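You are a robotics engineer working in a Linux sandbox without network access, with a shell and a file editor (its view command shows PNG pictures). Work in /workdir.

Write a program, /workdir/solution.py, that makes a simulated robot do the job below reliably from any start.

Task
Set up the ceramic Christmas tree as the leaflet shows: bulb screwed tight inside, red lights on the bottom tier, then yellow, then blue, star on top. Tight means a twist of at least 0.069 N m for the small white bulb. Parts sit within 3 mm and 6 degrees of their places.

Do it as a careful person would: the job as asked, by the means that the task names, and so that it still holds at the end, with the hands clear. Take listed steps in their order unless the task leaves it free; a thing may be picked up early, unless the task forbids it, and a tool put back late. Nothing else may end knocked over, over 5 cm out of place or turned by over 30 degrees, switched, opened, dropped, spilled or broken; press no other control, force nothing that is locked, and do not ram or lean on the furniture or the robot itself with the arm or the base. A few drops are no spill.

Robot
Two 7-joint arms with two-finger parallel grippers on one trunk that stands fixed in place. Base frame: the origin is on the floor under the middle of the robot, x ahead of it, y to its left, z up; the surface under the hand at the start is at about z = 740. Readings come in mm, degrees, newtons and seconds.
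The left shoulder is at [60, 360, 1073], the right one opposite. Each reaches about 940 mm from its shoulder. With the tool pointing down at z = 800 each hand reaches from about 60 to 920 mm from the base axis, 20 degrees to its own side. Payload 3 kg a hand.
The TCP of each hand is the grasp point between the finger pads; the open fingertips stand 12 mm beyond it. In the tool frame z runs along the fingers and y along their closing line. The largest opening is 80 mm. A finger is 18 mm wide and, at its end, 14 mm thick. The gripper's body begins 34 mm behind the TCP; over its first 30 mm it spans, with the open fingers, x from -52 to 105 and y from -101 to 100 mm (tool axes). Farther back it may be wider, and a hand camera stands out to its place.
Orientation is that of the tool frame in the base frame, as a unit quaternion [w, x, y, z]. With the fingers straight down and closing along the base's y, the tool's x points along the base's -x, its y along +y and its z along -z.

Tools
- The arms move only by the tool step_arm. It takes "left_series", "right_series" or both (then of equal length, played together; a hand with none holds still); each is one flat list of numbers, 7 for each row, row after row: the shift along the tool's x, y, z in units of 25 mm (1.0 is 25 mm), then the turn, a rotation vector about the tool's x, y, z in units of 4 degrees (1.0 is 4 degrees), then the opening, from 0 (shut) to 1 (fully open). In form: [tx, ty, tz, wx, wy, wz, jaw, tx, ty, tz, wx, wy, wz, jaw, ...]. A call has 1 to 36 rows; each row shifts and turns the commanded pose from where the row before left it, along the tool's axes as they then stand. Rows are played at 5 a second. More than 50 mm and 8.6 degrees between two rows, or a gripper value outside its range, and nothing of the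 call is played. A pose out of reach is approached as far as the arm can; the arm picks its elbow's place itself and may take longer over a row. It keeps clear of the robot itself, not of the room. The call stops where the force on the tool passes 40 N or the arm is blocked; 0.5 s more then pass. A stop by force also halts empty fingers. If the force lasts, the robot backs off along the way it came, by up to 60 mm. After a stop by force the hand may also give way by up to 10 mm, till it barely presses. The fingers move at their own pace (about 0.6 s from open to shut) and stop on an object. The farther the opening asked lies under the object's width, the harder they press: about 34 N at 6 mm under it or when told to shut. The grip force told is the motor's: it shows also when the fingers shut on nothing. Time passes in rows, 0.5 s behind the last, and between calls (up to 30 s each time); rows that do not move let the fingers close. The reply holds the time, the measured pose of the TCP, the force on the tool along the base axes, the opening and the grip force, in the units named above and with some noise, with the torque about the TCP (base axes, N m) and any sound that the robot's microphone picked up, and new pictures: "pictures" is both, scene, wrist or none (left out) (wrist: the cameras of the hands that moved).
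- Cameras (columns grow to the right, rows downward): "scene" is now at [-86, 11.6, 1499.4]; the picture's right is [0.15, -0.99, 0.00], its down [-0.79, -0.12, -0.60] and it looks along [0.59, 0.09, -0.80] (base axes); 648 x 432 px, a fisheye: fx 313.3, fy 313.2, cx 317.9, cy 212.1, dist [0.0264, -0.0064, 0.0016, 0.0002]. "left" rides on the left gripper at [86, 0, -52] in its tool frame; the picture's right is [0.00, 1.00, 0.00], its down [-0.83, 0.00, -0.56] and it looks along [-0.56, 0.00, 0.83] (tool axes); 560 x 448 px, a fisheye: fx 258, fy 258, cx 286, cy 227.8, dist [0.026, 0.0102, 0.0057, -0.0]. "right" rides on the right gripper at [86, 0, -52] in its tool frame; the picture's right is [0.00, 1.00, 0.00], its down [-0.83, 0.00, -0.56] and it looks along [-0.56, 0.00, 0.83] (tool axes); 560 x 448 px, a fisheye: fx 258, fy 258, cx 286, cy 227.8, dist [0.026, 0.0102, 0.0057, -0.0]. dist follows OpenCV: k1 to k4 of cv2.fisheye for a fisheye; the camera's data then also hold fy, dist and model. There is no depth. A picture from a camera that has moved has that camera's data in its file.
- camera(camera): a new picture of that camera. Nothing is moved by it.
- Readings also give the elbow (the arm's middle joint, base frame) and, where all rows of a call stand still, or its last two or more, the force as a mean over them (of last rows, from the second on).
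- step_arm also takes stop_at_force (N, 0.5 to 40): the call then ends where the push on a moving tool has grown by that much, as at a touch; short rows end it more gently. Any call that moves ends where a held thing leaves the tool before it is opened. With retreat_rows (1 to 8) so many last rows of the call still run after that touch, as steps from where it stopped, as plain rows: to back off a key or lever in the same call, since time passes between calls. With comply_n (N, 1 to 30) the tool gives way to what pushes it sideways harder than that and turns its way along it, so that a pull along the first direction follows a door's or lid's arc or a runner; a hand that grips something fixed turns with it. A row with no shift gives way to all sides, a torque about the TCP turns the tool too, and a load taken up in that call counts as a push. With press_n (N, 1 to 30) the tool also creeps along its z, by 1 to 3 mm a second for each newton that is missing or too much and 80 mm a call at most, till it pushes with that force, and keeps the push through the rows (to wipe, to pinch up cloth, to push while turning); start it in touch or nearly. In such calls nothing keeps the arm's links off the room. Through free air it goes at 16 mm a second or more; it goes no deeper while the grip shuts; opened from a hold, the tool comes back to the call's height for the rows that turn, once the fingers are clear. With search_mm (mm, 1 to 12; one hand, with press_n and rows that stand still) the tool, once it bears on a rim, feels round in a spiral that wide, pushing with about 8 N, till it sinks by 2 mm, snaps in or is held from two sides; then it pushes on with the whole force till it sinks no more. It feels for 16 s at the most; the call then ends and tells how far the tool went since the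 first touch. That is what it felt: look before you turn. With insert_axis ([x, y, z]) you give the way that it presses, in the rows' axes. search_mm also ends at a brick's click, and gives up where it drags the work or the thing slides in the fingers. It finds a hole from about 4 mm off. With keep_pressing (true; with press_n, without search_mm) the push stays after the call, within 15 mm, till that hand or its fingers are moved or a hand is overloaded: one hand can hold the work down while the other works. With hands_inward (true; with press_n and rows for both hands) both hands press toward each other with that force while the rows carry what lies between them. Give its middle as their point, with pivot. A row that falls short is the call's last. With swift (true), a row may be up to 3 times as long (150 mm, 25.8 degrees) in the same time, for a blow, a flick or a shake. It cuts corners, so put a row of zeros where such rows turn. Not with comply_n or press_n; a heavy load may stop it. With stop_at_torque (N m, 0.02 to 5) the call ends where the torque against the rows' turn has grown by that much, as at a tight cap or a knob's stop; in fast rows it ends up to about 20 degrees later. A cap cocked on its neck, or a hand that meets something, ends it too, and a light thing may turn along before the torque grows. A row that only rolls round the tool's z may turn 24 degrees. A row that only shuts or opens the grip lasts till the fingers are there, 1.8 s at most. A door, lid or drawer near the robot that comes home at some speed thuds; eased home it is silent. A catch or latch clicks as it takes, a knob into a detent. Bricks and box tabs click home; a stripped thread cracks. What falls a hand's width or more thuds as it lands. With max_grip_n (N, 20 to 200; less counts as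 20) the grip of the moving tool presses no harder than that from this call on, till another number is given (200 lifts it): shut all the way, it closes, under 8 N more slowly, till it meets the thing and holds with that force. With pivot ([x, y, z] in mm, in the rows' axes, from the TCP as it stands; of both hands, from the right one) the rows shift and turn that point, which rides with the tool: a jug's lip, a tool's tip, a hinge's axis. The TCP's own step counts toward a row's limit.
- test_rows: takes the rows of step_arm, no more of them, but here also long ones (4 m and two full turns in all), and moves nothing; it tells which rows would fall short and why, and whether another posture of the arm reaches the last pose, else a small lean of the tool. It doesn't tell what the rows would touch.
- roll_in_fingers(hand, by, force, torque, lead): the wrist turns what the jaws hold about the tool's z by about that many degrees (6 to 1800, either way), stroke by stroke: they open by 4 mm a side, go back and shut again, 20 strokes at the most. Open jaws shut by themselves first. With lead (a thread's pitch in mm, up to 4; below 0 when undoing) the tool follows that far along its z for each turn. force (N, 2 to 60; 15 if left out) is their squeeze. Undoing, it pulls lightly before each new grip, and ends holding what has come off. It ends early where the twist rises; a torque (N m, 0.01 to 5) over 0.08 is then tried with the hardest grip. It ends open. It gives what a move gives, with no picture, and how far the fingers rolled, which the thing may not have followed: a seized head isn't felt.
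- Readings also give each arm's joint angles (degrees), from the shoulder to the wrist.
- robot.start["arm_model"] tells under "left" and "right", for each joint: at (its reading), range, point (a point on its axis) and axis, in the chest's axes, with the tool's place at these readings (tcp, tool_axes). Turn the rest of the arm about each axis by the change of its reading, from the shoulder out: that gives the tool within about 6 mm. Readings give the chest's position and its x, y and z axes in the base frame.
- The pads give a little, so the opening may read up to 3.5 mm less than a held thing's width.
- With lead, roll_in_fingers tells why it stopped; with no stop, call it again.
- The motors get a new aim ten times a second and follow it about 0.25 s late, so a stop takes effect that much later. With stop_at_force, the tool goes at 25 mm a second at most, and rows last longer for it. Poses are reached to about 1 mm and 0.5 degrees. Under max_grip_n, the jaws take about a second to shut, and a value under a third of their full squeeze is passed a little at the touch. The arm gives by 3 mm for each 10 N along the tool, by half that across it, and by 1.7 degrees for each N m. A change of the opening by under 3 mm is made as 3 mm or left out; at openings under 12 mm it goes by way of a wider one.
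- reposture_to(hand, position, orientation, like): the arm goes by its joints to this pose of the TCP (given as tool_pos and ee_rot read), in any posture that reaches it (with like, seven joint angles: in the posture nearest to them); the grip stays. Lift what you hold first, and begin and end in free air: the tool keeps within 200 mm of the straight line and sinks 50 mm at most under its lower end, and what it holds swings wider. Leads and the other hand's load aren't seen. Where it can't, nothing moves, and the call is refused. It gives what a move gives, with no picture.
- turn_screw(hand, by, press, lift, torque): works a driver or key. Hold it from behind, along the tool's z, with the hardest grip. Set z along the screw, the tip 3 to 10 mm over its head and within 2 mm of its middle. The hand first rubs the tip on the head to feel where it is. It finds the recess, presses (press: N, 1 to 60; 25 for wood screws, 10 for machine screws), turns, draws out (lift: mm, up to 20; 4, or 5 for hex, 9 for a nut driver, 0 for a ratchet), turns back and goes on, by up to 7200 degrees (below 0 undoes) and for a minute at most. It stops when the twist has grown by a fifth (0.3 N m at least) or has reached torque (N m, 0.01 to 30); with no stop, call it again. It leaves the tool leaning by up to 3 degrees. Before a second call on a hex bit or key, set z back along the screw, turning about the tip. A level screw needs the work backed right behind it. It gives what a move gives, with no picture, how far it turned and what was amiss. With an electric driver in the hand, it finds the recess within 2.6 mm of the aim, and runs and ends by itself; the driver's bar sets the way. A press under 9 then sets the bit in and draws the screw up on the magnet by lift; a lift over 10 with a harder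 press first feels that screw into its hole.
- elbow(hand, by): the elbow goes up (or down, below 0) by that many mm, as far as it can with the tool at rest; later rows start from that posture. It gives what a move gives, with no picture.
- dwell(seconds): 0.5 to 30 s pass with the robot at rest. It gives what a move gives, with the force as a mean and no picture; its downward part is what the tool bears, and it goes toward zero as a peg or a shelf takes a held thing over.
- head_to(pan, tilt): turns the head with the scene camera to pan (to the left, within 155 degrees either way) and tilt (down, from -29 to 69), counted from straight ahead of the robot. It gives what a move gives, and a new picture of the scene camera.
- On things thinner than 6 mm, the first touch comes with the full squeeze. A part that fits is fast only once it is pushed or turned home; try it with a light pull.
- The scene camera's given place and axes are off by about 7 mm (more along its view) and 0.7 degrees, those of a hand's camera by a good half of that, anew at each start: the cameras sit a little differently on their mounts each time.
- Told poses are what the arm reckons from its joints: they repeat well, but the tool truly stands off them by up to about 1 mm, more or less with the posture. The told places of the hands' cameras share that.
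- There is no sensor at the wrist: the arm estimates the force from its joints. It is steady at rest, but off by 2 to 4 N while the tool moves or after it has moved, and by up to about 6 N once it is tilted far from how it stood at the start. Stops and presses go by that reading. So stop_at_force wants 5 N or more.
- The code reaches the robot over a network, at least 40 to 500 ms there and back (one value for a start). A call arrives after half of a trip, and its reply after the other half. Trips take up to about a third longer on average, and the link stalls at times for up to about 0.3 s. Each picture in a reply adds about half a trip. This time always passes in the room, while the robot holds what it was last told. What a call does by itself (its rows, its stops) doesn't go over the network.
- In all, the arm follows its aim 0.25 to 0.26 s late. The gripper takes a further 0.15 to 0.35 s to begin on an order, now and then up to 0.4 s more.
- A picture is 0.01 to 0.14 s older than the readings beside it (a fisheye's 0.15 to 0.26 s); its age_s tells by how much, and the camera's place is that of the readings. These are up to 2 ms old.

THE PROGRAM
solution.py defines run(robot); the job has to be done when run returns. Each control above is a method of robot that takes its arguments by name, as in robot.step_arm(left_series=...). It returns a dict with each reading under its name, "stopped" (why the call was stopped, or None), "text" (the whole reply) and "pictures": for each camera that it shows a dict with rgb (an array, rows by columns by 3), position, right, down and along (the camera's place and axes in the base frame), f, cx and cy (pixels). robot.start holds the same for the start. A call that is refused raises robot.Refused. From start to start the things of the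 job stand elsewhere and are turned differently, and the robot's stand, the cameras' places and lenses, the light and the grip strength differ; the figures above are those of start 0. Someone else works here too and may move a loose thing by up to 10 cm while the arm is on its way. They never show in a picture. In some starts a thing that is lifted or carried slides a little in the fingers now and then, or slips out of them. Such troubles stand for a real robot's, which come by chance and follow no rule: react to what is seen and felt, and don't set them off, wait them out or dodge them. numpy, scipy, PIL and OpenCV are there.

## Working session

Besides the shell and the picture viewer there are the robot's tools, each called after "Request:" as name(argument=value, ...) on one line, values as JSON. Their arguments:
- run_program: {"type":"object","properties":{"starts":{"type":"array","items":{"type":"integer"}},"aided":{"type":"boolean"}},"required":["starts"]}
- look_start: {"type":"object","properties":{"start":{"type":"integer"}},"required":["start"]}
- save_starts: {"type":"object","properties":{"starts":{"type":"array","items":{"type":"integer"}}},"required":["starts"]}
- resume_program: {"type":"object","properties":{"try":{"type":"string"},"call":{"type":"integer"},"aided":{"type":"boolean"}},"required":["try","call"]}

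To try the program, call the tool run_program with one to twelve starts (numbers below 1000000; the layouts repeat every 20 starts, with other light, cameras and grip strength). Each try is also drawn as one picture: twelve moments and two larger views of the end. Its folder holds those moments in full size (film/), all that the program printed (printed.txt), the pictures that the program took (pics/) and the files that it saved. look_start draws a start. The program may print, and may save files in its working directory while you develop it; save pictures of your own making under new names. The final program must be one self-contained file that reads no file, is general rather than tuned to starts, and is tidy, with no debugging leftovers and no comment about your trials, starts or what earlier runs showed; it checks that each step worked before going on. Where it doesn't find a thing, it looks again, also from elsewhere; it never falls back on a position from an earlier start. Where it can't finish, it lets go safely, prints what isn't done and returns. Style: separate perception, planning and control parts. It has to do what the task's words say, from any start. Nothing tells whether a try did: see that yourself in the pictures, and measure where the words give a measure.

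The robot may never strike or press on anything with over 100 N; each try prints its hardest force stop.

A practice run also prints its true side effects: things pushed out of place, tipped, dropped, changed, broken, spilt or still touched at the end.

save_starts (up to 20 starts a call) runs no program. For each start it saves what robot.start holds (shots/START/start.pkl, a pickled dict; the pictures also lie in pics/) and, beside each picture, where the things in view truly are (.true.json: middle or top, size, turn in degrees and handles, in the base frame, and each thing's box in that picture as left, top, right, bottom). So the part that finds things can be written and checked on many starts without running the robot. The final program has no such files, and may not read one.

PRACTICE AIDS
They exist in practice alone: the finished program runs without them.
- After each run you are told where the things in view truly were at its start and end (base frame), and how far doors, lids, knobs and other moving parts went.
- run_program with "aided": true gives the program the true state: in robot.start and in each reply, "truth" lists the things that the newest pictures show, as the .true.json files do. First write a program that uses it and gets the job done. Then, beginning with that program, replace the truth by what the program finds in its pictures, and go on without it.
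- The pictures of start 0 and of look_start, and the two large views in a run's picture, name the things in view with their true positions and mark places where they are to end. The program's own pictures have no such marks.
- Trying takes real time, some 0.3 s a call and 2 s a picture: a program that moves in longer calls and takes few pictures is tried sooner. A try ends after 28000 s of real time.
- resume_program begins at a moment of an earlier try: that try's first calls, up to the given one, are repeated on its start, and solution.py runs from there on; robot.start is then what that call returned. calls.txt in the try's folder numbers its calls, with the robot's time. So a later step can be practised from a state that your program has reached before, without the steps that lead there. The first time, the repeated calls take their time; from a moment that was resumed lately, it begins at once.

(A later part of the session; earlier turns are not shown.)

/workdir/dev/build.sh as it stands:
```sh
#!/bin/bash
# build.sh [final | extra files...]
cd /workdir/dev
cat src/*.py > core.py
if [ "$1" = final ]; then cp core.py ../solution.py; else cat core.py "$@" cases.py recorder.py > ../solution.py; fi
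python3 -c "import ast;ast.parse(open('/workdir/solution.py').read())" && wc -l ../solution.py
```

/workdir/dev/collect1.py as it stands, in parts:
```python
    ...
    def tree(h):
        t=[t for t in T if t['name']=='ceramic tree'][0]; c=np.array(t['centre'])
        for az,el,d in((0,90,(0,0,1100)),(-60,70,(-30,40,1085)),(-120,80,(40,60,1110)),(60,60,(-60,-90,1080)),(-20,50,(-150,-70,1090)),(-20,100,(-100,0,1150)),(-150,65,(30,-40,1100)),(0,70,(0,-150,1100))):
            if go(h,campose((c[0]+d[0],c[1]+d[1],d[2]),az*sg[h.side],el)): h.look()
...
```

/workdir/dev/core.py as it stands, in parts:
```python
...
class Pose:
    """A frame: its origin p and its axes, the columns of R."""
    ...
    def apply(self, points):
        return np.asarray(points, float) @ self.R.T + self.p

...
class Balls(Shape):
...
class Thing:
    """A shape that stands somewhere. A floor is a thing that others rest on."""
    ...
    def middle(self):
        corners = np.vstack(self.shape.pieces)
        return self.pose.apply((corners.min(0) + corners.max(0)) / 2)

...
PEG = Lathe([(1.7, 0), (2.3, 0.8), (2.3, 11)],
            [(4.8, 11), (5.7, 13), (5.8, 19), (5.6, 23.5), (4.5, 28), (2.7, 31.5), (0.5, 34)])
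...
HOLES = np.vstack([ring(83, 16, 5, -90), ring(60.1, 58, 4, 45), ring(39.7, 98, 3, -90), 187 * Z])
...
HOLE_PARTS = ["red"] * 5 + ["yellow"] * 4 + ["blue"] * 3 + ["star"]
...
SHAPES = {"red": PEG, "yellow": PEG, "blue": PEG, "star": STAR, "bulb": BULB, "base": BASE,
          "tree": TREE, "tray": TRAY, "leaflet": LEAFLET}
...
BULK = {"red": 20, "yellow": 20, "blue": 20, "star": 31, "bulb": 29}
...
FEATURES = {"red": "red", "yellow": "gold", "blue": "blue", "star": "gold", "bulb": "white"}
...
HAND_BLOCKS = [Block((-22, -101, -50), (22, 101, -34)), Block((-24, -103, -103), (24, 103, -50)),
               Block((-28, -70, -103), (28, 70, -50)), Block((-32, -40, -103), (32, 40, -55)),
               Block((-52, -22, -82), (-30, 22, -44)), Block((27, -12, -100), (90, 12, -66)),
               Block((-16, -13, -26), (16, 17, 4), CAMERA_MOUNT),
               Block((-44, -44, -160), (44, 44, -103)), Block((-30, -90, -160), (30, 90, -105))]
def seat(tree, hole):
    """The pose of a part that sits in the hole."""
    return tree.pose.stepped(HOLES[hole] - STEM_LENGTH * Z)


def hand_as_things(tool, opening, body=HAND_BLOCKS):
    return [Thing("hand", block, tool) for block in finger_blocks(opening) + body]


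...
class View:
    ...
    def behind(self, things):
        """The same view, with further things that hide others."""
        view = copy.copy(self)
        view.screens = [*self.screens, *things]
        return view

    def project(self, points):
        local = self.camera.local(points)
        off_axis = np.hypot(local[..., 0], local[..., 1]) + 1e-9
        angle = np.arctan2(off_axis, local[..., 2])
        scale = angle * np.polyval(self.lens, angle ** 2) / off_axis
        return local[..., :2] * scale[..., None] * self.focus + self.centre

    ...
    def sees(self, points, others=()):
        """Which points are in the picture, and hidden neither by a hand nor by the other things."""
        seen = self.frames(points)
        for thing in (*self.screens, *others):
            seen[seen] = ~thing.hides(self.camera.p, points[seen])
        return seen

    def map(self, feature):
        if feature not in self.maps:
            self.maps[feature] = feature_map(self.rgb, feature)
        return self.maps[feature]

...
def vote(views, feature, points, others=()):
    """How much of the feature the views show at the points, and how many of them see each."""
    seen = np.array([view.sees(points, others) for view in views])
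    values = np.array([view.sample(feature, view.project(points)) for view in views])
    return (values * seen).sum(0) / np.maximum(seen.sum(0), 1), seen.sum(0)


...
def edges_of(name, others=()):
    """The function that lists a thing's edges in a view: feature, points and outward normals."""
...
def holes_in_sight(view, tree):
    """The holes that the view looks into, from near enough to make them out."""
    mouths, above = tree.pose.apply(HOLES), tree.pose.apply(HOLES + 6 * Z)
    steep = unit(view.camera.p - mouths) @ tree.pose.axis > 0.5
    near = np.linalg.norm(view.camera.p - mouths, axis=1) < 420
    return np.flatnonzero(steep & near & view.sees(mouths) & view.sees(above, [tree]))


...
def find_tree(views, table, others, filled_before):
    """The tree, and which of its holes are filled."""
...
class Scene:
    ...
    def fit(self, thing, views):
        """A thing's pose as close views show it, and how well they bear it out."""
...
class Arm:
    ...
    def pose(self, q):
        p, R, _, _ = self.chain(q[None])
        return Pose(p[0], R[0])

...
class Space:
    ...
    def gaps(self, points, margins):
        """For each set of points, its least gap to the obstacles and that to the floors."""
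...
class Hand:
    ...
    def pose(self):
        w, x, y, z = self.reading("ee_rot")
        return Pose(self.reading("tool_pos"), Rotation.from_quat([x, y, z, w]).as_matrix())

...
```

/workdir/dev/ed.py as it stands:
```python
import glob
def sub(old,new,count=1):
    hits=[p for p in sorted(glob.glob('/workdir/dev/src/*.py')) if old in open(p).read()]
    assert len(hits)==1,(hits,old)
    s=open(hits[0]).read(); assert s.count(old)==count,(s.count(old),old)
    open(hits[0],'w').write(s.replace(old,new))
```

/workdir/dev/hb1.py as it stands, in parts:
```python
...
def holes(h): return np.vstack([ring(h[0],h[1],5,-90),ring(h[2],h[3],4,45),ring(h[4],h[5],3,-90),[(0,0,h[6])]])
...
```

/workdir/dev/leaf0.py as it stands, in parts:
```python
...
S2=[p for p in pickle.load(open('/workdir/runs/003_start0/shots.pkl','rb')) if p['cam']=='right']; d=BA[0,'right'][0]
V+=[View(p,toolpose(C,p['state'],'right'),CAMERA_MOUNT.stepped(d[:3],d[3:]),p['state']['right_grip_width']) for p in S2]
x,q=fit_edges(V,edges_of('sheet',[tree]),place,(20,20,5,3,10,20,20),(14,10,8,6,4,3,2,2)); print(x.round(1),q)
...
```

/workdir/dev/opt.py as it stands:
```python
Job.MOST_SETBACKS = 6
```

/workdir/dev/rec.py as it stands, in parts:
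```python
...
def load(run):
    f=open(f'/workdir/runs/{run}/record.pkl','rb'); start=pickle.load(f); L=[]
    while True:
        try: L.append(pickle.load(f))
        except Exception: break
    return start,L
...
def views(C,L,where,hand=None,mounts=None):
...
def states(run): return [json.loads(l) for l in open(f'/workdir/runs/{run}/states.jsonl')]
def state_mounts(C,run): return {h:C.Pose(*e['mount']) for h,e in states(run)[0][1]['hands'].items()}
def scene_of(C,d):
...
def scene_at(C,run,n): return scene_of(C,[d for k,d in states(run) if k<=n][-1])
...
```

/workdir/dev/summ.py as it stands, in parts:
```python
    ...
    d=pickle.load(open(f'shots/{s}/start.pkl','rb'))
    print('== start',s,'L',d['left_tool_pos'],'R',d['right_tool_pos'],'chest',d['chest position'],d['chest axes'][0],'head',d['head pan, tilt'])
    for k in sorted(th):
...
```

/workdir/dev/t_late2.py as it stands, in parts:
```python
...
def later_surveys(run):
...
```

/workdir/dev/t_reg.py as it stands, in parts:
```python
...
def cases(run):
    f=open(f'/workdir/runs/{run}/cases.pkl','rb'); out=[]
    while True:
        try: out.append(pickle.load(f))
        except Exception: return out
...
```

```bash
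cd /workdir/dev; export OMP_NUM_THREADS=1 OPENBLAS_NUM_THREADS=1; cat > y1.py <<'E'
from t_late2 import *
from core import *
run='037_start35'; st,L=load(run); ms=state_mounts(C,run)
ix=[i+1 for i,x in enumerate(L) if not isinstance(x[2],str)]
for c in range(926,934):
    t,k,r,stack=L[ix[c-1]-1]; print(c,t,r['right_tool_pos'],r['right_grip_width'],r['stopped'],r['text'][-200:].replace('\n',' | ') if c in(931,932) else '')
V=[v for v in views(C,L,'survey',None,ms) if v.call>ix[931]]
print(len(V))
S=scene_at(C,run,940); print(S.tree.pose.p,S.leaflet.pose.p,S.tray.pose.p,S.filled,[(p.name,p.middle.round()) for p in S.loose])
I=[]
for v in V[:12]:
    im=v.rgb.copy()
    n,_,stats,cs=cv2.connectedComponentsWithStats(np.uint8(v.map('blue')>0.5))
    for a,c in zip(stats[1:,4],cs[1:]):
        if a>3: cv2.circle(im,tuple(np.int32(c)),12,(255,0,255),1)
    I.append(im[::-1,::-1,::-1])
cv2.imwrite('a.png',np.vstack([np.hstack(I[k:k+4]) for k in (0,4,8)]))
E
python3 y1.py
```

```text
926 step_arm [596.3, 123.2, 903.4] 10.8 stopped in row 5 (right hand): the force on the tool changed by as much as was asked; the commanded pose now lies on the row's line, as far along as the tool got 
927 step_arm [597.8, 122.9, 912.1] 10.8 None 
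928 step_arm [575.3, 150.6, 1013.5] 10.8 None 
929 step_arm [476.6, 133.2, 1016.4] 10.8 None 
930 step_arm [409.8, 100.5, 1055.5] 10.8 None 
931 reposture_to [399.5, 30.2, 1063.1] 0.0 stopped (right hand): the held thing left the tool; the commanded pose is now the measured one 0.0004, 0.0006], [0.0004, 1.0, 0.0012], [-0.0006, -0.0012, 1.0]] | head pan, tilt: [27.8, 48.8] | heard: thud | stopped (right hand): the held thing left the tool; the commanded pose is now the measured one
932 reposture_to [463.0, -252.2, 1119.3] 0.0 None , 25.0, 62.0, -17.5] | right_elbow: [-18.9, -363.1, 1389.9] | chest position: [-0.1, 0.0, 1073.1] | chest axes: [[1.0, -0.0002, 0.0], [0.0002, 1.0, 0.0001], [0.0, -0.0001, 1.0]] | head pan, tilt: [27.8, 48.9]
933 reposture_to [328.9, -519.8, 1149.5] 0.0 None 
160
[622.98935742  85.75334746 783.39374899] [774.62788309  55.28696005 740.33063308] [592.17655621  92.9962494  749.39374898] {0, 1, 2, 3, 4, 5, 6, 7, 8, 9} [('star', array([ 413., -329.,  746.])), ('blue', array([685., -68., 762.]))]
```

View /workdir/dev/a.png

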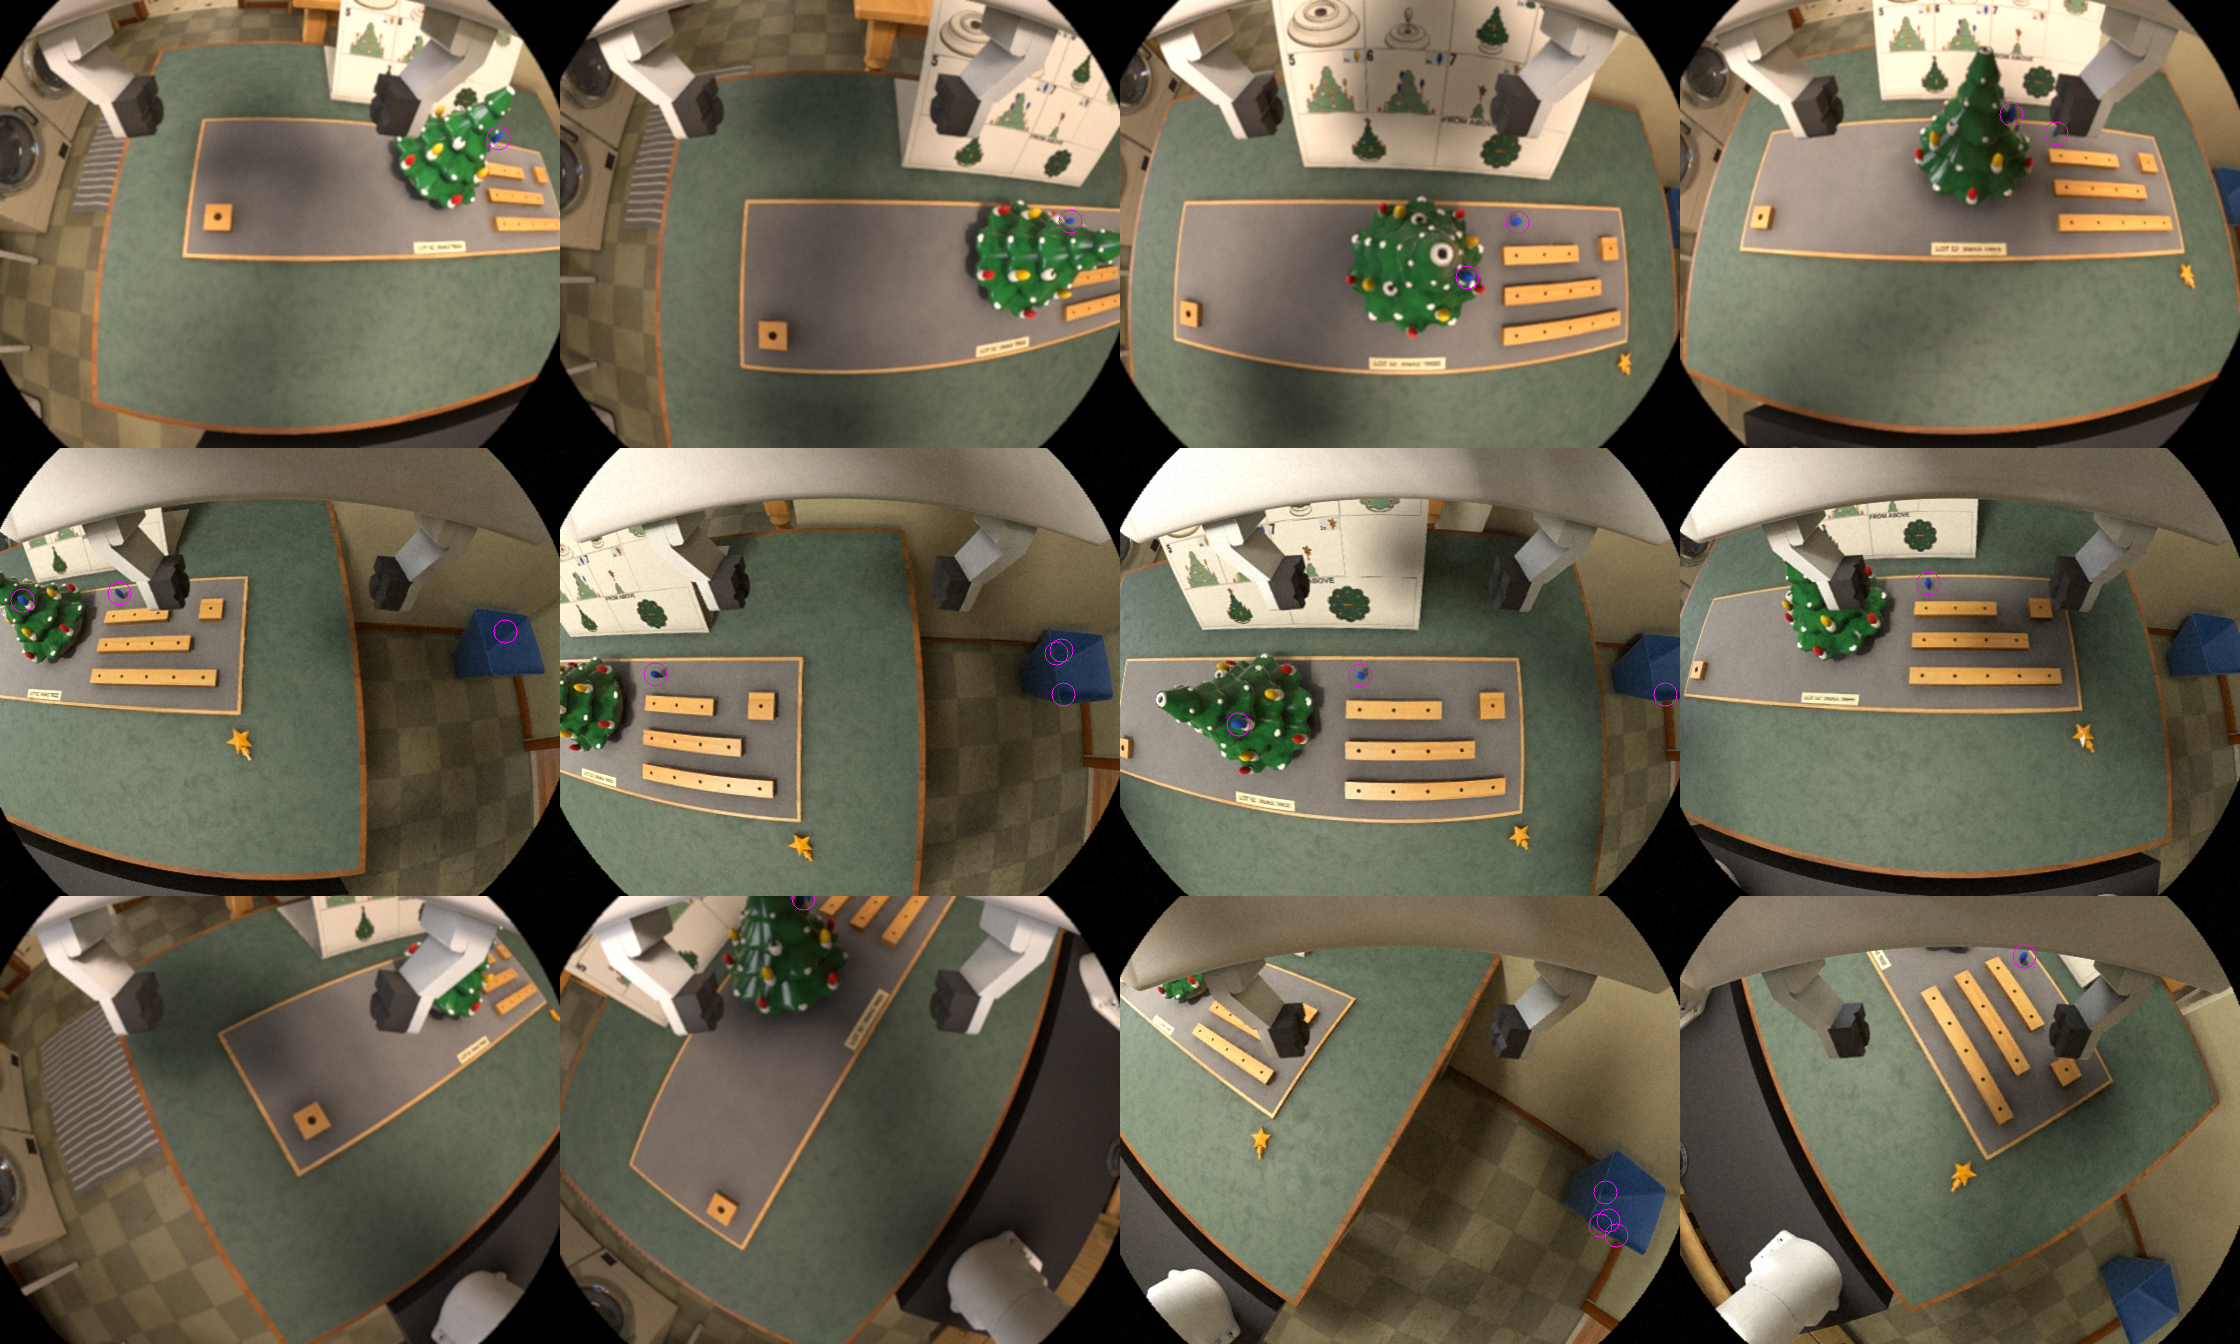

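```bash
cd /workdir/dev; export OMP_NUM_THREADS=1 OPENBLAS_NUM_THREADS=1; tail -40 ../runs/037_start36/log.txt | cut -c1-200; cat > y2.py <<'E'
from t_late2 import *
from core import *
run='037_start36'; st,L=load(run); ms=state_mounts(C,run)
G=list(later_surveys(run))[-12:]
I=[]
for V,S in G:
    if len(S.filled)<12: continue
    tree,filled=find_tree(V,S.height,[S.leaflet],set(range(13)))
    out=[]
    for k in range(13):
        core = seat(tree, k).apply(np.outer((0.7, 0.85, 1, 1.15, 1.3), BULK[HOLE_PARTS[k]] * Z))
        shares, counts = vote(V, FEATURES[HOLE_PARTS[k]], core, [tree])
        out.append('%.2f/%d'%(shares@counts/max(counts.sum(),1),counts.sum()))
    print(V[0].call,len(V),len(filled),np.round(tree.pose.p-S.tree.pose.p,1),' '.join(out))
    if len(filled)<13 and not I:
        k=list(set(range(13))-filled)[0]; t=Thing(HOLE_PARTS[k],PEG,seat(tree,k))
        for v in V:
            u=v.project(t.middle); im=cv2.resize(cv2.getRectSubPix(v.rgb,(60,60),tuple(map(float,u))),(300,300),interpolation=cv2.INTER_CUBIC)
            core = seat(tree, k).apply(np.outer((0.7, 0.85, 1, 1.15, 1.3), BULK[HOLE_PARTS[k]] * Z))
            for p,s in zip(v.project(core),v.sees(core,[tree])): cv2.circle(im,tuple(np.int32((p-u)*5+150)),2,(255,0,255) if s else (0,255,255),-1)
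            I.append(im[::-1,::-1,::-1])
cv2.imwrite('a.png',np.vstack([np.hstack(I[:4]),np.hstack(I[4:8])]))
E
python3 y2.py
```

```text
 852  1602    refind tree d(-3.8,0.8,-1.1) t0.0 q0.87
 852  1602 TAKE blue left g5 (470,58,746) t90 s-0.3
 856  1612    confirm blue d(-0.2,0.4,0.0) t90.0 q1.00
 857  1613    refind blue d(0.2,-0.1,0.1) t90.1 q1.01
 859  1616    feel short (-0.4,0.1,-0.1) dF(0.9,1.6,0.4)
 860  1617    refine blue d(0.3,-0.1,0.3) t89.3 q0.84
 861  1619    grasp w11.0 off(0.5,0.0,-0.6) a0.5
 863  1621  INSERT
 863  1621  STATION
 879  1652    hold change (0.3,-0.1,-0.1,0.1,-0.9,-0.0) q0.79
 884  1664    refind tree d(0.2,-0.7,0.0) t0.0 q0.61
 884  1664    follow (0.5,0.3,2.4) q0.82
 887  1669    feel short (0.1,-0.4,0.2) dF(-1.1,-2.9,0.8)
 888  1670    follow (-0.2,-0.1,-0.2) q1.00
 892  1675    accepted 9 q1.00
 892  1675 TAKE star left g5 (477,-169,744) t90 s-0.3
 898  1686    confirm star d(-1.7,0.8,-0.2) t89.1 q0.94
 899  1688    refind star d(0.9,0.2,0.6) t88.6 q0.93
 901  1693    feel short (-0.6,-0.5,-0.3) dF(-0.1,0.5,1.5)
 902  1694    refine star d(0.2,0.1,-0.7) t88.6 q0.79
 903  1696    grasp w38.9 off(0.7,-0.0,0.4) a0.2
 905  1699  INSERT
 905  1699  STATION
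 921  1728    hold change (-0.1,-1.7,-0.1,-2.6,-0.0,0.4) q0.80
 928  1742    refind tree d(-1.0,1.4,0.0) t0.0 q0.88
 928  1742    follow (-0.3,-0.1,-0.7) q0.71
 931  1746    feel short (-0.0,0.1,0.7) dF(-0.6,-1.6,0.3)
 932  1747    follow (0.2,0.3,0.0) q0.81
 936  1753    accepted 12 q0.77
 938  1758 SURVEY
 998  1862    tray (644.4,180.0,749.2) tree (717.3,179.5,783.3) base (717.3,179.4,749.3) loose 0 filled 12
 998  1862 !! no yellow part is in sight q0.81
 998  1862 SURVEY
1058  1967    tray (644.4,180.0,749.2) tree (717.1,179.7,783.2) base (717.1,179.6,749.2) loose 0 filled 12
1058  1967 !! no yellow part is in sight q0.83
1058  1967 SURVEY
1119  2081    tray (644.4,180.0,749.2) tree (717.2,179.4,783.4) base (717.2,179.3,749.4) loose 0 filled 12
1119  2081 !! no yellow part is in sight q0.78
1119  2081 SURVEY
1178  2195    tray (644.4,180.0,749.2) tree (717.1,179.5,783.0) base (717.2,179.4,749.0) loose 0 filled 13
941 8 12 [0.2 0.7 0.5] 0.76/20 0.99/35 1.00/34 1.00/25 0.92/20 1.00/30 1.00/20 0.00/8 0.92/27 0.96/20 1.00/25 1.00/15 0.96/10
966 8 12 [-0.4  0.9 -0.1] 0.87/23 1.00/20 1.00/15 1.00/10 0.05/5 1.00/15 0.87/6 0.50/10 0.99/20 0.92/4 1.00/15 1.00/5 0.00/0
992 8 12 [ 0.   1.1 -0.2] 0.75/20 0.97/33 1.00/30 1.00/30 0.97/18 1.00/30 1.00/30 0.00/9 0.90/22 0.96/20 1.00/23 1.00/15 0.89/12
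1016 8 12 [ 0.2 -0.2 -0. ] 1.00/15 1.00/20 1.00/25 1.00/17 0.98/10 0.99/20 1.00/6 0.00/3 0.83/12 0.00/0 0.99/11 0.96/5 0.00/0
1042 8 13 [-0.3  0.1 -0.1] 0.81/18 0.99/30 1.00/20 1.00/27 0.74/15 1.00/20 1.00/20 0.38/13 0.91/22 0.87/16 1.00/20 1.00/13 0.93/10
1064 8 12 [ 0.  -0.6  0.3] 0.76/20 0.98/35 1.00/35 1.00/25 0.97/20 1.00/30 1.00/21 0.00/3 0.93/27 0.96/15 0.99/25 1.00/15 0.92/10
1088 8 12 [-0.3  0.4  0.6] 0.87/23 0.98/25 1.00/30 0.97/21 0.87/10 1.00/30 0.98/16 0.08/5 1.00/20 0.94/20 0.99/21 0.97/15 0.95/10
1113 8 12 [-0.4 -0.1  0.1] 0.77/20 0.98/35 1.00/30 1.00/30 0.88/15 1.00/30 1.00/25 0.00/7 0.92/29 0.96/20 1.00/25 1.00/20 0.93/10
1137 8 12 [ 0.4 -0.5 -1. ] 1.00/15 0.99/15 1.00/25 1.00/15 0.99/10 1.00/17 1.00/6 0.00/6 0.83/14 1.00/5 0.99/10 0.99/5 0.00/0
1163 6 13 [ 0.5 -0.2 -0.3] 0.98/8 0.94/29 0.99/25 1.00/20 0.59/17 1.00/20 1.00/15 0.94/10 0.90/12 1.00/5 0.95/11 0.98/11 1.00/5
```

View /workdir/dev/a.png

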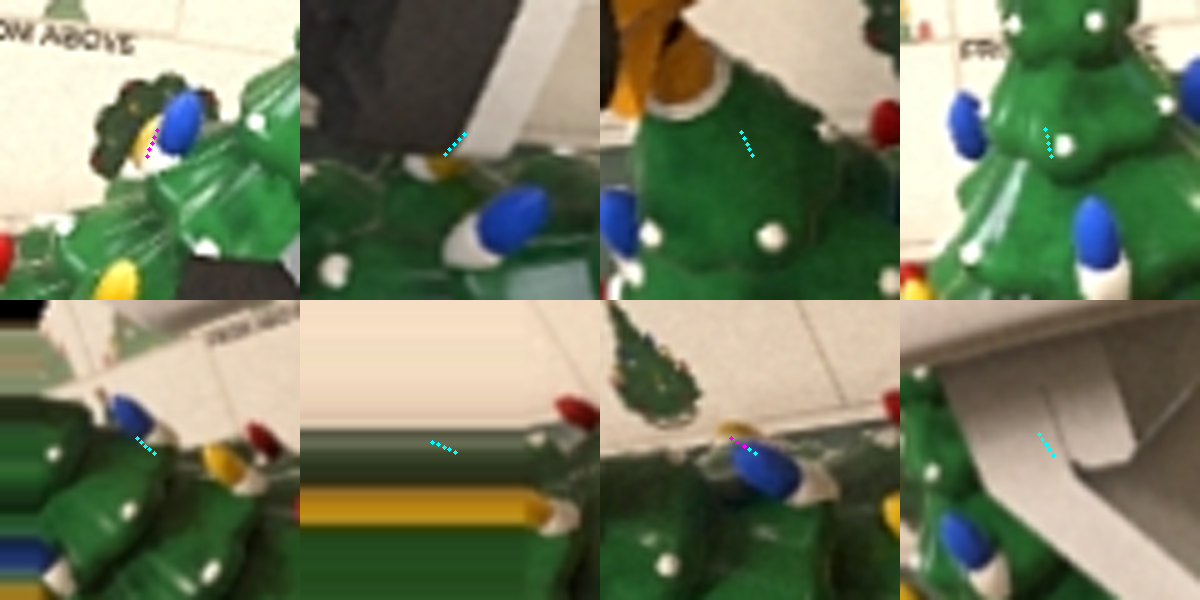

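```bash
cd /workdir/dev; export OMP_NUM_THREADS=1 OPENBLAS_NUM_THREADS=1; python3 - <<'E'
from ed import sub
sub("k in filled_before and (share > 0.15 or not counts.any())","k in filled_before and (share > 0.15 or counts.sum() < 12)")
E
./build.sh devlog.py opt.py; for s in 28 26 30 38; do echo == $s; grep -n -B4 -A1 '!!' ../runs/037_start$s/log.txt | tail -45 | cut -c1-150; done
```

```text
2428 ../solution.py
== 28
226- 735  1365    follow (0.1,-0.2,0.6) q0.70
227- 738  1369    feel short (-0.5,-0.6,0.1) dF(-0.9,-3.9,1.3)
228- 739  1370    follow (0.0,-0.5,-0.2) q0.48
229- 743  1375    accepted 7 q0.88
230: 743  1375 !! no hand can take a yellow part q0.88
231- 745  1392 SURVEY
--
315- 979  1794    grasp w39.0 off(0.5,-0.0,0.5) a1.4
316- 981  1797  INSERT
317- 981  1797  STATION
318- 998  1830    hold change (-0.3,0.7,-1.1,0.5,0.3,-0.5) q0.76
319:1002  1843 !! the tree is not where it was q0.40
320-1004  1847 SURVEY
321-1027  1880    tray (587.9,39.1,750.1) tree (623.2,65.6,783.9) base (623.1,65.4,749.9) loose 0 filled 12
322-1027  1880  INSERT
323-1027  1880  STATION
324-1042  1910    hold change (-0.3,0.1,-0.3,0.2,0.1,0.0) q0.75
325:1046  1923 !! the tree is not where it was q0.40
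326-1048  1928 SURVEY
--
342-1119  2057    grasp w31.2 off(1.0,-0.0,1.3) a0.5
343-1121  2059  INSERT
344-1121  2059  STATION
345-1142  2096    hold change (0.4,-0.1,1.0,0.5,-0.5,1.0) q0.79
346:1142  2096 !! reposture_to was refused: it found no way there; nothing moved q0.40
347-1147  2111    refind tree d(-0.1,0.5,0.4) t0.0 q0.95
== 26
29- 124   240    feel short (0.0,0.3,0.6) dF(-1.0,0.5,0.0)
30- 125   241    refine blue d(-0.1,0.1,0.2) t0.2 q0.88
31- 126   242    grasp w11.2 off(-0.4,-0.0,0.2) a0.1
32- 139   260    stopped: stopped in row 5 (right hand): the held thing left the tool; the commanded pose is now the measured one
33: 139   260 !! the blue part slipped out of the fingers q0.88
34- 142   267 SURVEY
--
77- 261   611    feel short (-0.2,0.1,-0.2) dF(2.0,-0.5,0.5)
78- 265   616    refind yellow d(2.8,-0.1,0.1) t90.3 q0.89
79- 265   616 CARRY tree left (644,203,749) (496,102,783) turn-0
80- 269   628    refind base d(-1.3,0.7,0.0) t0.0 q0.95
81: 270   630 !! the tree is not where it was q0.03
82- 272   635 SURVEY
--
310- 985  1922    grasp w32.8 off(-0.5,0.0,0.0) a1.3
311- 987  1925  INSERT
312- 987  1925  STATION
313-1003  1956    hold change (0.4,3.3,-0.2,5.4,0.0,0.4) q0.73
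314:1003  1956 !! reposture_to was refused: it found no way there; nothing moved q0.44
315:1008  1971 !! the tree is not where it was q0.48
316-1011  1977 SURVEY
317-1034  2011    tray (593.9,75.2,749.3) tree (494.0,101.7,783.7) base (493.9,101.6,749.7) loose 0 filled 12
318-1034  2011  INSERT
319-1034  2011  STATION
320-1049  2043    hold change (0.0,-0.0,-0.2,-0.1,0.1,0.3) q0.73
321:1049  2043 !! reposture_to was refused: it found no way there; nothing moved q0.44
322:1054  2058 !! the tree is not where it was q0.47
323-1057  2063 SURVEY
--
325-1080  2100  INSERT
326-1080  2100  STATION
327-1095  2132    hold change (0.1,-0.2,-0.3,-0.6,-0.1,0.3) q0.74
328-1095  2132  ASIDE
329:1105  2150 !! reposture_to was refused: it found no way there; nothing moved q0.44
330:1105  2150 !! reposture_to was refused: it found no way there; nothing moved q0.44
331:1105  2150 !! reposture_to was refused: it found no way there; nothing moved q0.44
332-1107  2155    feel short (-0.0,-0.2,0.3) dF(0.1,-0.7,1.0)
== 30
160- 498  1038    feel short (0.6,-0.4,-0.2) dF(0.0,1.6,0.4)
161- 499  1039    follow (0.2,-0.1,-0.0) q0.94
162- 503  1045    accepted 3 q1.00
163- 503  1045 TAKE red right g45 (586,-297,755) t90 s-0.1
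164: 511  1058 !! the red part is not where it was q0.00
165- 513  1063 SURVEY
--
227- 703  1416    feel short (0.6,-1.1,7.2) dF(1.2,1.0,0.6)
228- 704  1418    follow (0.2,-0.2,0.3) q0.72
229- 705  1419  STATION
230- 717  1440    stopped: stopped (left hand): the held thing left the tool; the commanded pose is now the measured one
231: 717  1440 !! the yellow part slipped out of the fingers q0.83
232- 719  1443 SURVEY
--
254- 810  1644 TAKE yellow left g181 (603,-118,753) t91 s-1.8
255- 817  1665    confirm yellow d(-0.1,0.0,0.1) t91.1 q0.96
256- 818  1666    refind yellow d(-0.6,-0.6,0.8) t89.5 q0.96
257- 820  1669    feel short (0.8,0.4,13.4) dF(0.7,2.1,-1.8)
258: 820  1669 !! the fingers met something at the yellow part q0.96
259- 822  1673    feel short (0.1,0.2,-0.7) dF(0.5,-2.9,0.1)
--
353-1141  2271    refind tree d(-0.2,-0.3,0.0) t0.0 q0.84
354-1141  2271    follow (0.4,1.9,0.3) q0.39
355-1144  2275    feel short (0.6,-0.2,0.5) dF(0.7,1.3,2.2)
356-1145  2277    follow (0.4,2.1,0.5) q0.55
357:1149  2283 !! the star part doesn't sit in its hole q0.14
358-1151  2289 SURVEY
--
401-1260  2521  INSERT
402-1260  2521  STATION
403-1276  2554    hold change (0.2,-0.0,-0.8,-0.1,-0.3,-0.3) q0.78
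404-1278  2564    stopped: stopped (left hand): the held thing left the tool; the commanded pose is now the measured one
405:1278  2564 !! the star part slipped out of the fingers q0.42
406-1280  2568 SURVEY
== 38
332- 951  1768    grasp w30.4 off(2.2,0.0,-0.3) a1.2
333- 953  1771  INSERT
334- 953  1771  STATION
335- 975  1806    hold change (-0.1,-0.1,0.9,0.7,0.3,0.8) q0.84
336: 975  1806 !! reposture_to was refused: it found no way there; nothing moved q0.43
337- 980  1821    refind tree d(-1.6,-0.3,0.0) t0.0 q0.83
338- 980  1821    follow (0.3,-0.8,-1.0) q0.79
339- 983  1825    feel short (0.0,0.2,0.8) dF(-0.3,-2.0,0.9)
340- 984  1826    follow (0.2,0.2,-0.4) q0.91
341: 988  1832 !! the star part doesn't sit in its hole q0.79
342- 990  1836 SURVEY
```

```bash
cd /workdir/dev; export OMP_NUM_THREADS=1 OPENBLAS_NUM_THREADS=1; cat > y3.py <<'E'
from t_late2 import *
from core import *
I=[]
for run,c in (('037_start28',1002),('037_start26',1008)):
    st,L=load(run); ix=[i+1 for i,x in enumerate(L) if not isinstance(x[2],str)]
    V=at(C,run,[ix[c-2],ix[c-1]],L); S=scene_at(C,run,c-1)
    for vs in (V,V[-1:],V[:1]): p,q=S.fit(S.tree,vs); print(q,p.p-S.tree.pose.p,[len(holes_in_sight(v,S.tree)) for v in vs])
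    row=[]
    for v in V:
        im=v.rgb.copy()
        for k in S.filled:
            for f,P,n in edges_of(HOLE_PARTS[k],[S.tree])(v,seat(S.tree,k)):
                for u in v.project(P): cv2.circle(im,tuple(np.int32(np.round(u))),0,(255,0,255),-1)
        row.append(cv2.resize(im[::-1,::-1,::-1],None,fx=1.5,fy=1.5))
    I.append(np.hstack(row))
cv2.imwrite('a.png',np.vstack(I))
E
python3 y3.py
```

```text
0.4666666666666666 [ 0.62771038 -1.90388845  0.03023321] [7, 7]
0.36 [0. 0. 0.] [7]
0.7 [ 0.62771038 -1.90388845  0.03023321] [7]
0.4666666666666666 [ 3.53436529 -2.38809598 -0.05718698] [7, 4]
0.7 [ 3.53436529 -2.38809598 -0.05718698] [4]
0.3939393939393939 [0. 0. 0.] [7]
```

View /workdir/dev/a.png

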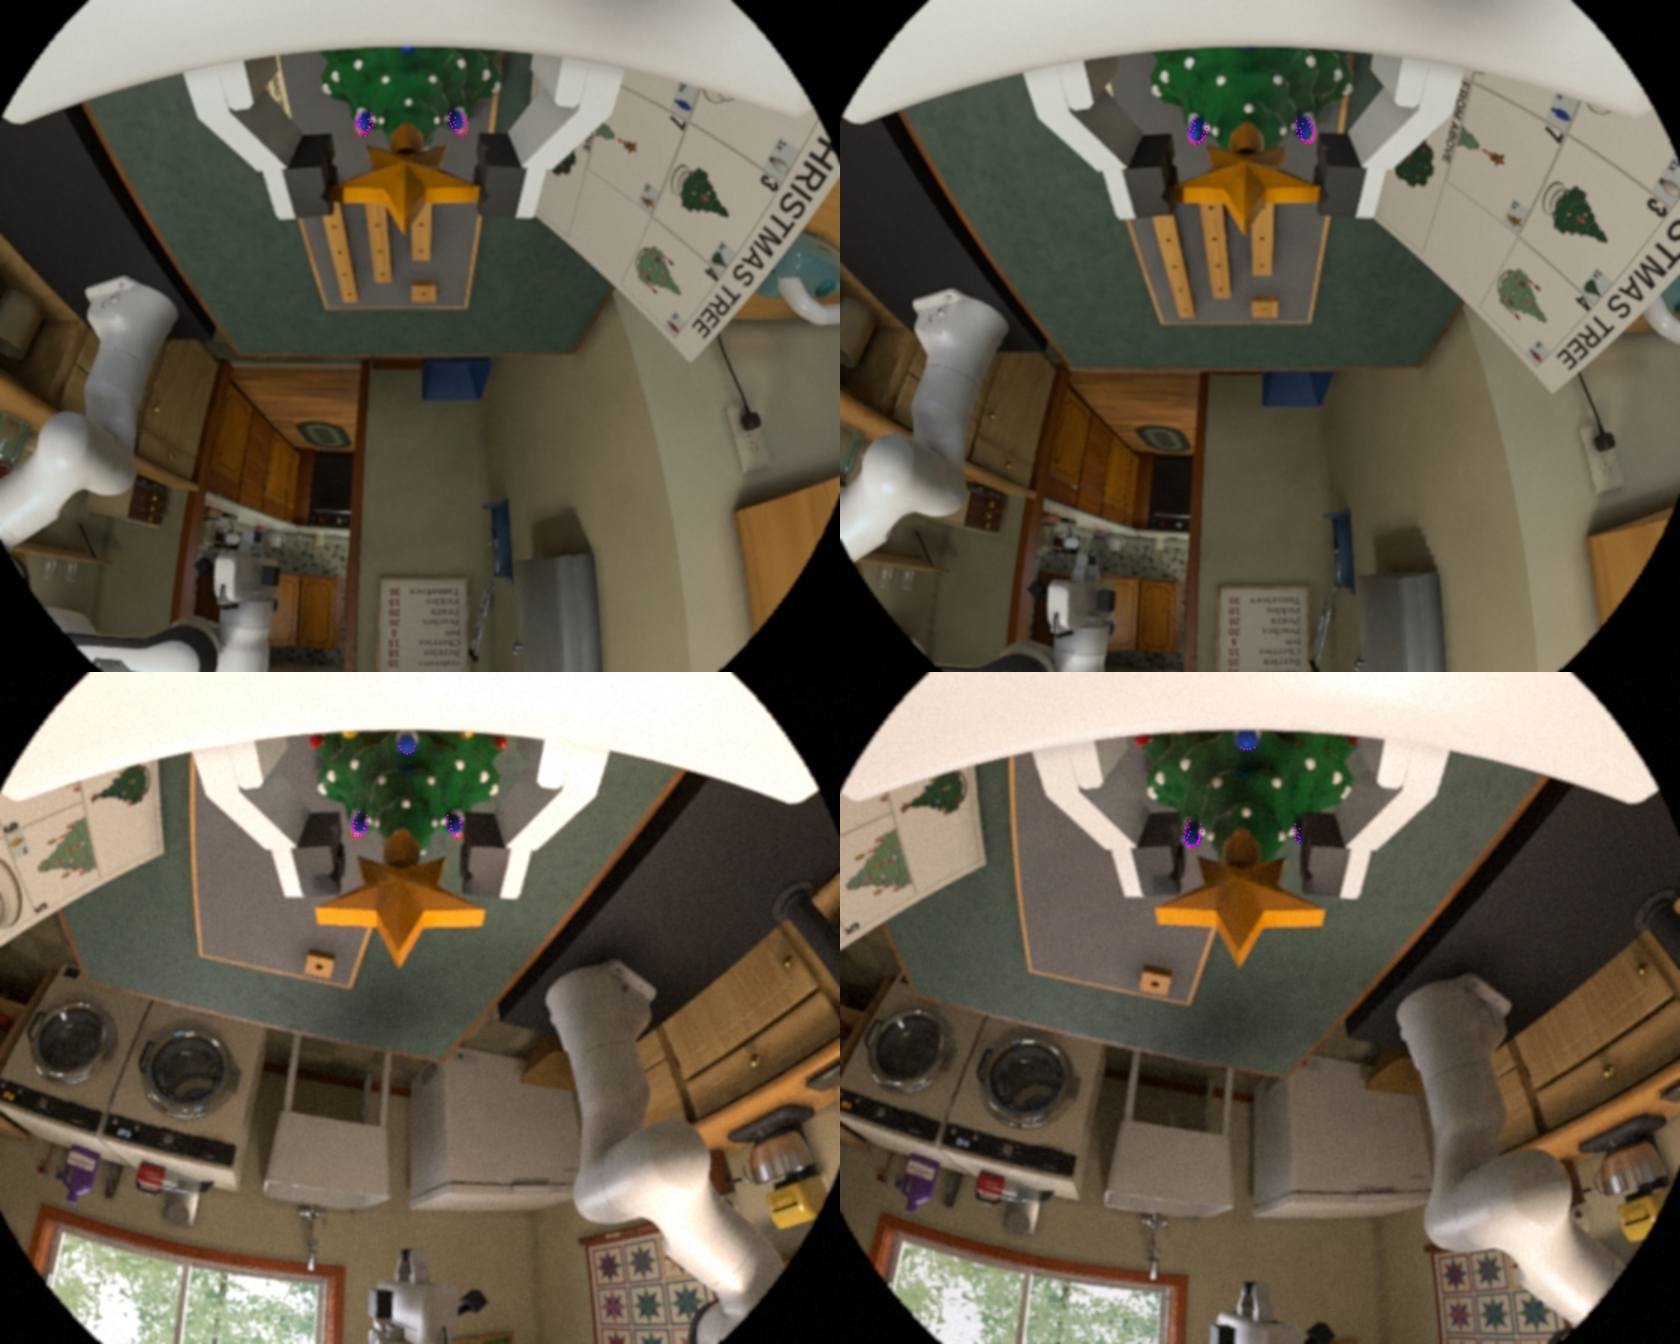

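```bash
cd /workdir/dev; export OMP_NUM_THREADS=1 OPENBLAS_NUM_THREADS=1; cp core.py core_old.py; python3 - <<'E'
from ed import sub
sub("return gaps.min(-1)","return gaps.min(-1, initial=1000)")
sub('''def fit_tree(views, tree, filled, spread, pivot, error):''','''def screens_of(tree, filled, hole):
    """What may hide a part in the hole: the tree and, roughly, the parts in its other holes."""
    centres = HOLES[sorted(filled - {hole})] + 11 * Z
    return [tree, Thing("lights", Balls(centres, np.full(len(centres), 7.5)), tree.pose)]


def fit_tree(views, tree, filled, spread, pivot, error):''')
sub("yield from edges_of(HOLE_PARTS[k], [shown])(view, seat(shown, k))","yield from edges_of(HOLE_PARTS[k], screens_of(shown, filled, k))(view, seat(shown, k))")
sub("shares, counts = vote(views, FEATURES[HOLE_PARTS[k]], core, [tree])","shares, counts = vote(views, FEATURES[HOLE_PARTS[k]], core, screens_of(tree, filled_before, k))")
E
./build.sh devlog.py opt.py
cat > y4.py <<'E'
from t_late2 import *
from core import *
import core_old as O
for run in sys.argv[1:]:
    st,L=load(run); ix=[i+1 for i,x in enumerate(L) if not isinstance(x[2],str)]; f=open(f'/workdir/runs/{run}/cases.pkl','rb'); cs=[]
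    while True:
        try: cs.append(pickle.load(f))
        except EOFError: break
    ST=states(run); out=run[-7:]; T=[0,0]
    for a,b in zip(cs,cs[1:]+[None]):
        if a['kind']=='refind' and a['name']=='tree' and len(a['views'])==2 and len(a['filled'])>4:
            d=[d for k,d in ST if k<=a['views'][0][0]][-1]; e=[e for e in d['hands'].values() if e['load']]
            if not e: continue
            name,_,g,hold=e[0]['load']; hold=Pose(*(b['prior'] if b and b['kind']=='follow_hold' else hold))
            V=at(C,run,[c for c,_ in a['views']],L)
            for v,(c,o) in zip(V,a['views']): v.screens=hand_as_things(v.tool,o,HAND_BLOCKS[:1])
            W=[v.behind([Thing(name,SHAPES[name],v.tool@hold)]) for v in V]; R=[]
            for i,M in enumerate((O,C)):
                S=scene_of(M,d); S.filled=set(a['filled']); t=S.tree; t0=time.time()
                t.pose=M.Pose(*a['prior']); p,q=S.fit(t,W); t.pose=p; R.append((p,q,S.fit(t,W[-1:])[1])); T[i]+=time.time()-t0
            out+=' %s %.2f,%.2f>%.2f,%.2f(%.1f)'%(name[0],R[0][1],R[0][2],R[1][1],R[1][2],np.linalg.norm(R[0][0].apply(HOLES)-R[1][0].apply(HOLES),axis=1).max())
    print(out,np.round(T,1),flush=True)
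E
(python3 y4.py 037_start28 037_start26 037_start30 037_start38 037_start21 037_start31 > o1.txt 2>&1 &) ; python3 y4.py $(ls ../runs | grep ^034 | head -6) > o2.txt 2>&1; sleep 20; cat o1.txt o2.txt
```

```text
2434 ../solution.py
start28 y 0.93,0.90>0.93,0.90(0.0) y 0.91,0.94>0.91,0.94(0.0) y 0.94,0.92>0.94,0.92(0.0) y 0.85,0.81>0.85,0.81(0.0) y 0.88,0.83>0.88,0.83(0.0) y 0.92,0.91>0.92,0.91(0.0) b 0.73,0.77>0.73,0.77(0.0) b 0.85,0.78>0.85,0.81(0.0) b 0.83,0.80>0.83,0.80(0.0) s 0.40,0.43>0.71,0.85(1.8) s 0.40,0.41>0.72,0.86(1.1) s 0.95,0.95>0.95,0.95(0.0) [3.9 3.7]
start26 y 0.94,0.94>0.94,0.94(0.0) y 0.94,0.93>0.94,0.93(0.0) y 0.90,0.87>0.90,0.87(0.0) y 0.88,0.83>0.88,0.83(0.0) y 0.82,0.85>0.84,0.85(0.0) y 0.88,0.91>0.88,0.91(0.0) y 0.91,0.91>0.91,0.91(0.0) y 0.91,0.90>0.91,0.90(0.0) b 0.81,0.88>0.81,0.88(0.0) b 0.85,0.78>0.85,0.80(0.1) b 0.68,0.64>0.79,0.79(0.1) s 0.48,0.50>0.77,0.72(2.2) s 0.47,0.44>0.75,0.67(1.8) s 0.92,0.96>0.92,0.96(0.0) [4.2 3.9]
start30 y 0.93,0.89>0.93,0.89(0.0) y 0.90,0.87>0.90,0.87(0.0) y 0.90,0.83>0.90,0.83(0.0) y 0.84,0.80>0.85,0.90(0.0) y 0.81,0.79>0.88,0.87(0.0) y 0.88,0.88>0.88,0.88(0.0) y 0.92,0.89>0.92,0.89(0.0) b 0.80,0.68>0.80,0.68(0.1) b 0.85,0.74>0.85,0.76(0.0) b 0.80,0.74>0.80,0.76(0.1) s 0.79,0.80>0.79,0.80(0.0) s 0.84,0.84>0.84,0.84(0.0) s 0.94,0.96>0.94,0.96(0.0) [4.  3.7]
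start38 y 0.88,0.89>0.88,0.89(0.0) y 0.98,0.97>0.98,0.97(0.0) y 0.85,0.82>0.85,0.82(0.0) y 0.90,0.89>0.90,0.89(0.0) y 0.88,0.87>0.88,0.87(0.0) b 0.88,0.74>0.88,0.78(0.0) b 0.85,0.70>0.85,0.70(0.0) b 0.80,0.76>0.80,0.77(0.1) s 0.83,0.83>0.83,0.83(0.0) [2.7 2.5]
start21 y 0.87,0.86>0.87,0.86(0.0) y 0.92,0.94>0.92,0.94(0.0) y 0.88,0.83>0.88,0.83(0.0) y 0.85,0.85>0.85,0.85(0.0) b 0.88,0.74>0.88,0.76(0.0) b 0.89,0.89>0.89,0.89(0.0) b 0.87,0.86>0.87,0.86(0.0) b 0.70,0.60>0.71,0.69(0.1) s 0.86,0.94>0.86,0.94(0.0) [2.9 2.6]
start31 y 0.95,0.90>0.95,0.90(0.0) y 0.95,0.90>0.95,0.90(0.0) y 0.85,0.86>0.87,0.86(0.0) y 0.88,0.85>0.88,0.85(0.0) y 0.91,0.91>0.91,0.91(0.0) b 0.90,0.94>0.90,0.94(0.0) b 0.85,0.73>0.85,0.73(0.0) b 0.80,0.71>0.80,0.72(0.1) s 0.61,0.64>0.80,0.81(0.0) s 0.77,0.78>0.90,0.86(0.0) [3.2 2.9]
tart100 y 0.89,0.86>0.89,0.86(0.0) y 0.91,0.84>0.91,0.84(0.0) y 0.83,0.85>0.85,0.85(0.0) y 0.84,0.85>0.86,0.85(0.0) y 0.86,0.82>0.86,0.82(0.0) b 0.88,0.74>0.88,0.76(0.0) b 0.85,0.70>0.85,0.70(0.0) b 0.80,0.72>0.80,0.75(0.0) s 0.81,0.82>0.81,0.82(0.1) [3.3 3.1]
tart103 y 0.88,0.89>0.88,0.89(0.0) y 0.88,0.84>0.88,0.84(0.0) y 0.90,0.89>0.90,0.89(0.0) y 0.85,0.83>0.86,0.83(0.0) b 0.88,0.79>0.88,0.79(0.0) b 0.85,0.81>0.85,0.83(0.0) b 0.81,0.81>0.81,0.81(0.0) s 0.80,0.70>0.80,0.70(0.1) [2.4 2.3]
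tart105 y 0.93,0.92>0.93,0.92(0.0) y 0.90,0.80>0.90,0.80(0.0) y 0.88,0.87>0.88,0.87(0.0) y 0.88,0.84>0.88,0.84(0.0) b 0.88,0.75>0.88,0.78(0.1) b 0.66,0.70>0.66,0.70(0.0) b 0.80,0.70>0.80,0.70(0.0) s 0.80,0.76>0.81,0.78(0.1) s 0.80,0.78>0.81,0.80(0.1) [2.9 2.8]
tart106 y 0.91,0.86>0.91,0.86(0.0) y 0.91,0.86>0.91,0.86(0.0) y 0.96,0.97>0.96,0.97(0.0) y 0.88,0.89>0.88,0.89(0.0) y 0.82,0.82>0.87,0.87(0.1) b 0.82,0.69>0.82,0.69(0.0) b 0.85,0.70>0.85,0.70(0.0) b 0.80,0.77>0.82,0.78(0.1) s 0.80,0.77>0.80,0.79(0.1) [2.7 2.5]
tart109 y 0.96,0.96>0.96,0.96(0.0) y 0.90,0.84>0.90,0.84(0.0) y 0.82,0.85>0.82,0.85(0.0) y 0.81,0.84>0.81,0.84(0.0) y 0.84,0.84>0.84,0.84(0.0) y 0.83,0.82>0.83,0.82(0.0) y 0.84,0.84>0.85,0.84(0.0) y 0.88,0.86>0.88,0.86(0.0) b 0.88,0.70>0.88,0.71(0.1) b 0.80,0.75>0.80,0.75(0.0) b 0.80,0.70>0.80,0.70(0.0) s 0.80,0.77>0.80,0.78(0.1) [3.5 3.3]
tart110 y 0.93,0.95>0.93,0.95(0.0) y 0.90,0.83>0.90,0.83(0.0) y 0.93,0.93>0.93,0.93(0.0) y 0.77,0.77>0.88,0.85(0.1) y 0.83,0.83>0.90,0.89(0.1) b 0.78,0.75>0.88,0.78(0.1) b 0.85,0.73>0.85,0.76(0.1) b 0.80,0.70>0.80,0.70(0.0) s 0.90,0.87>0.89,0.86(0.0) [3.  2.7]
```

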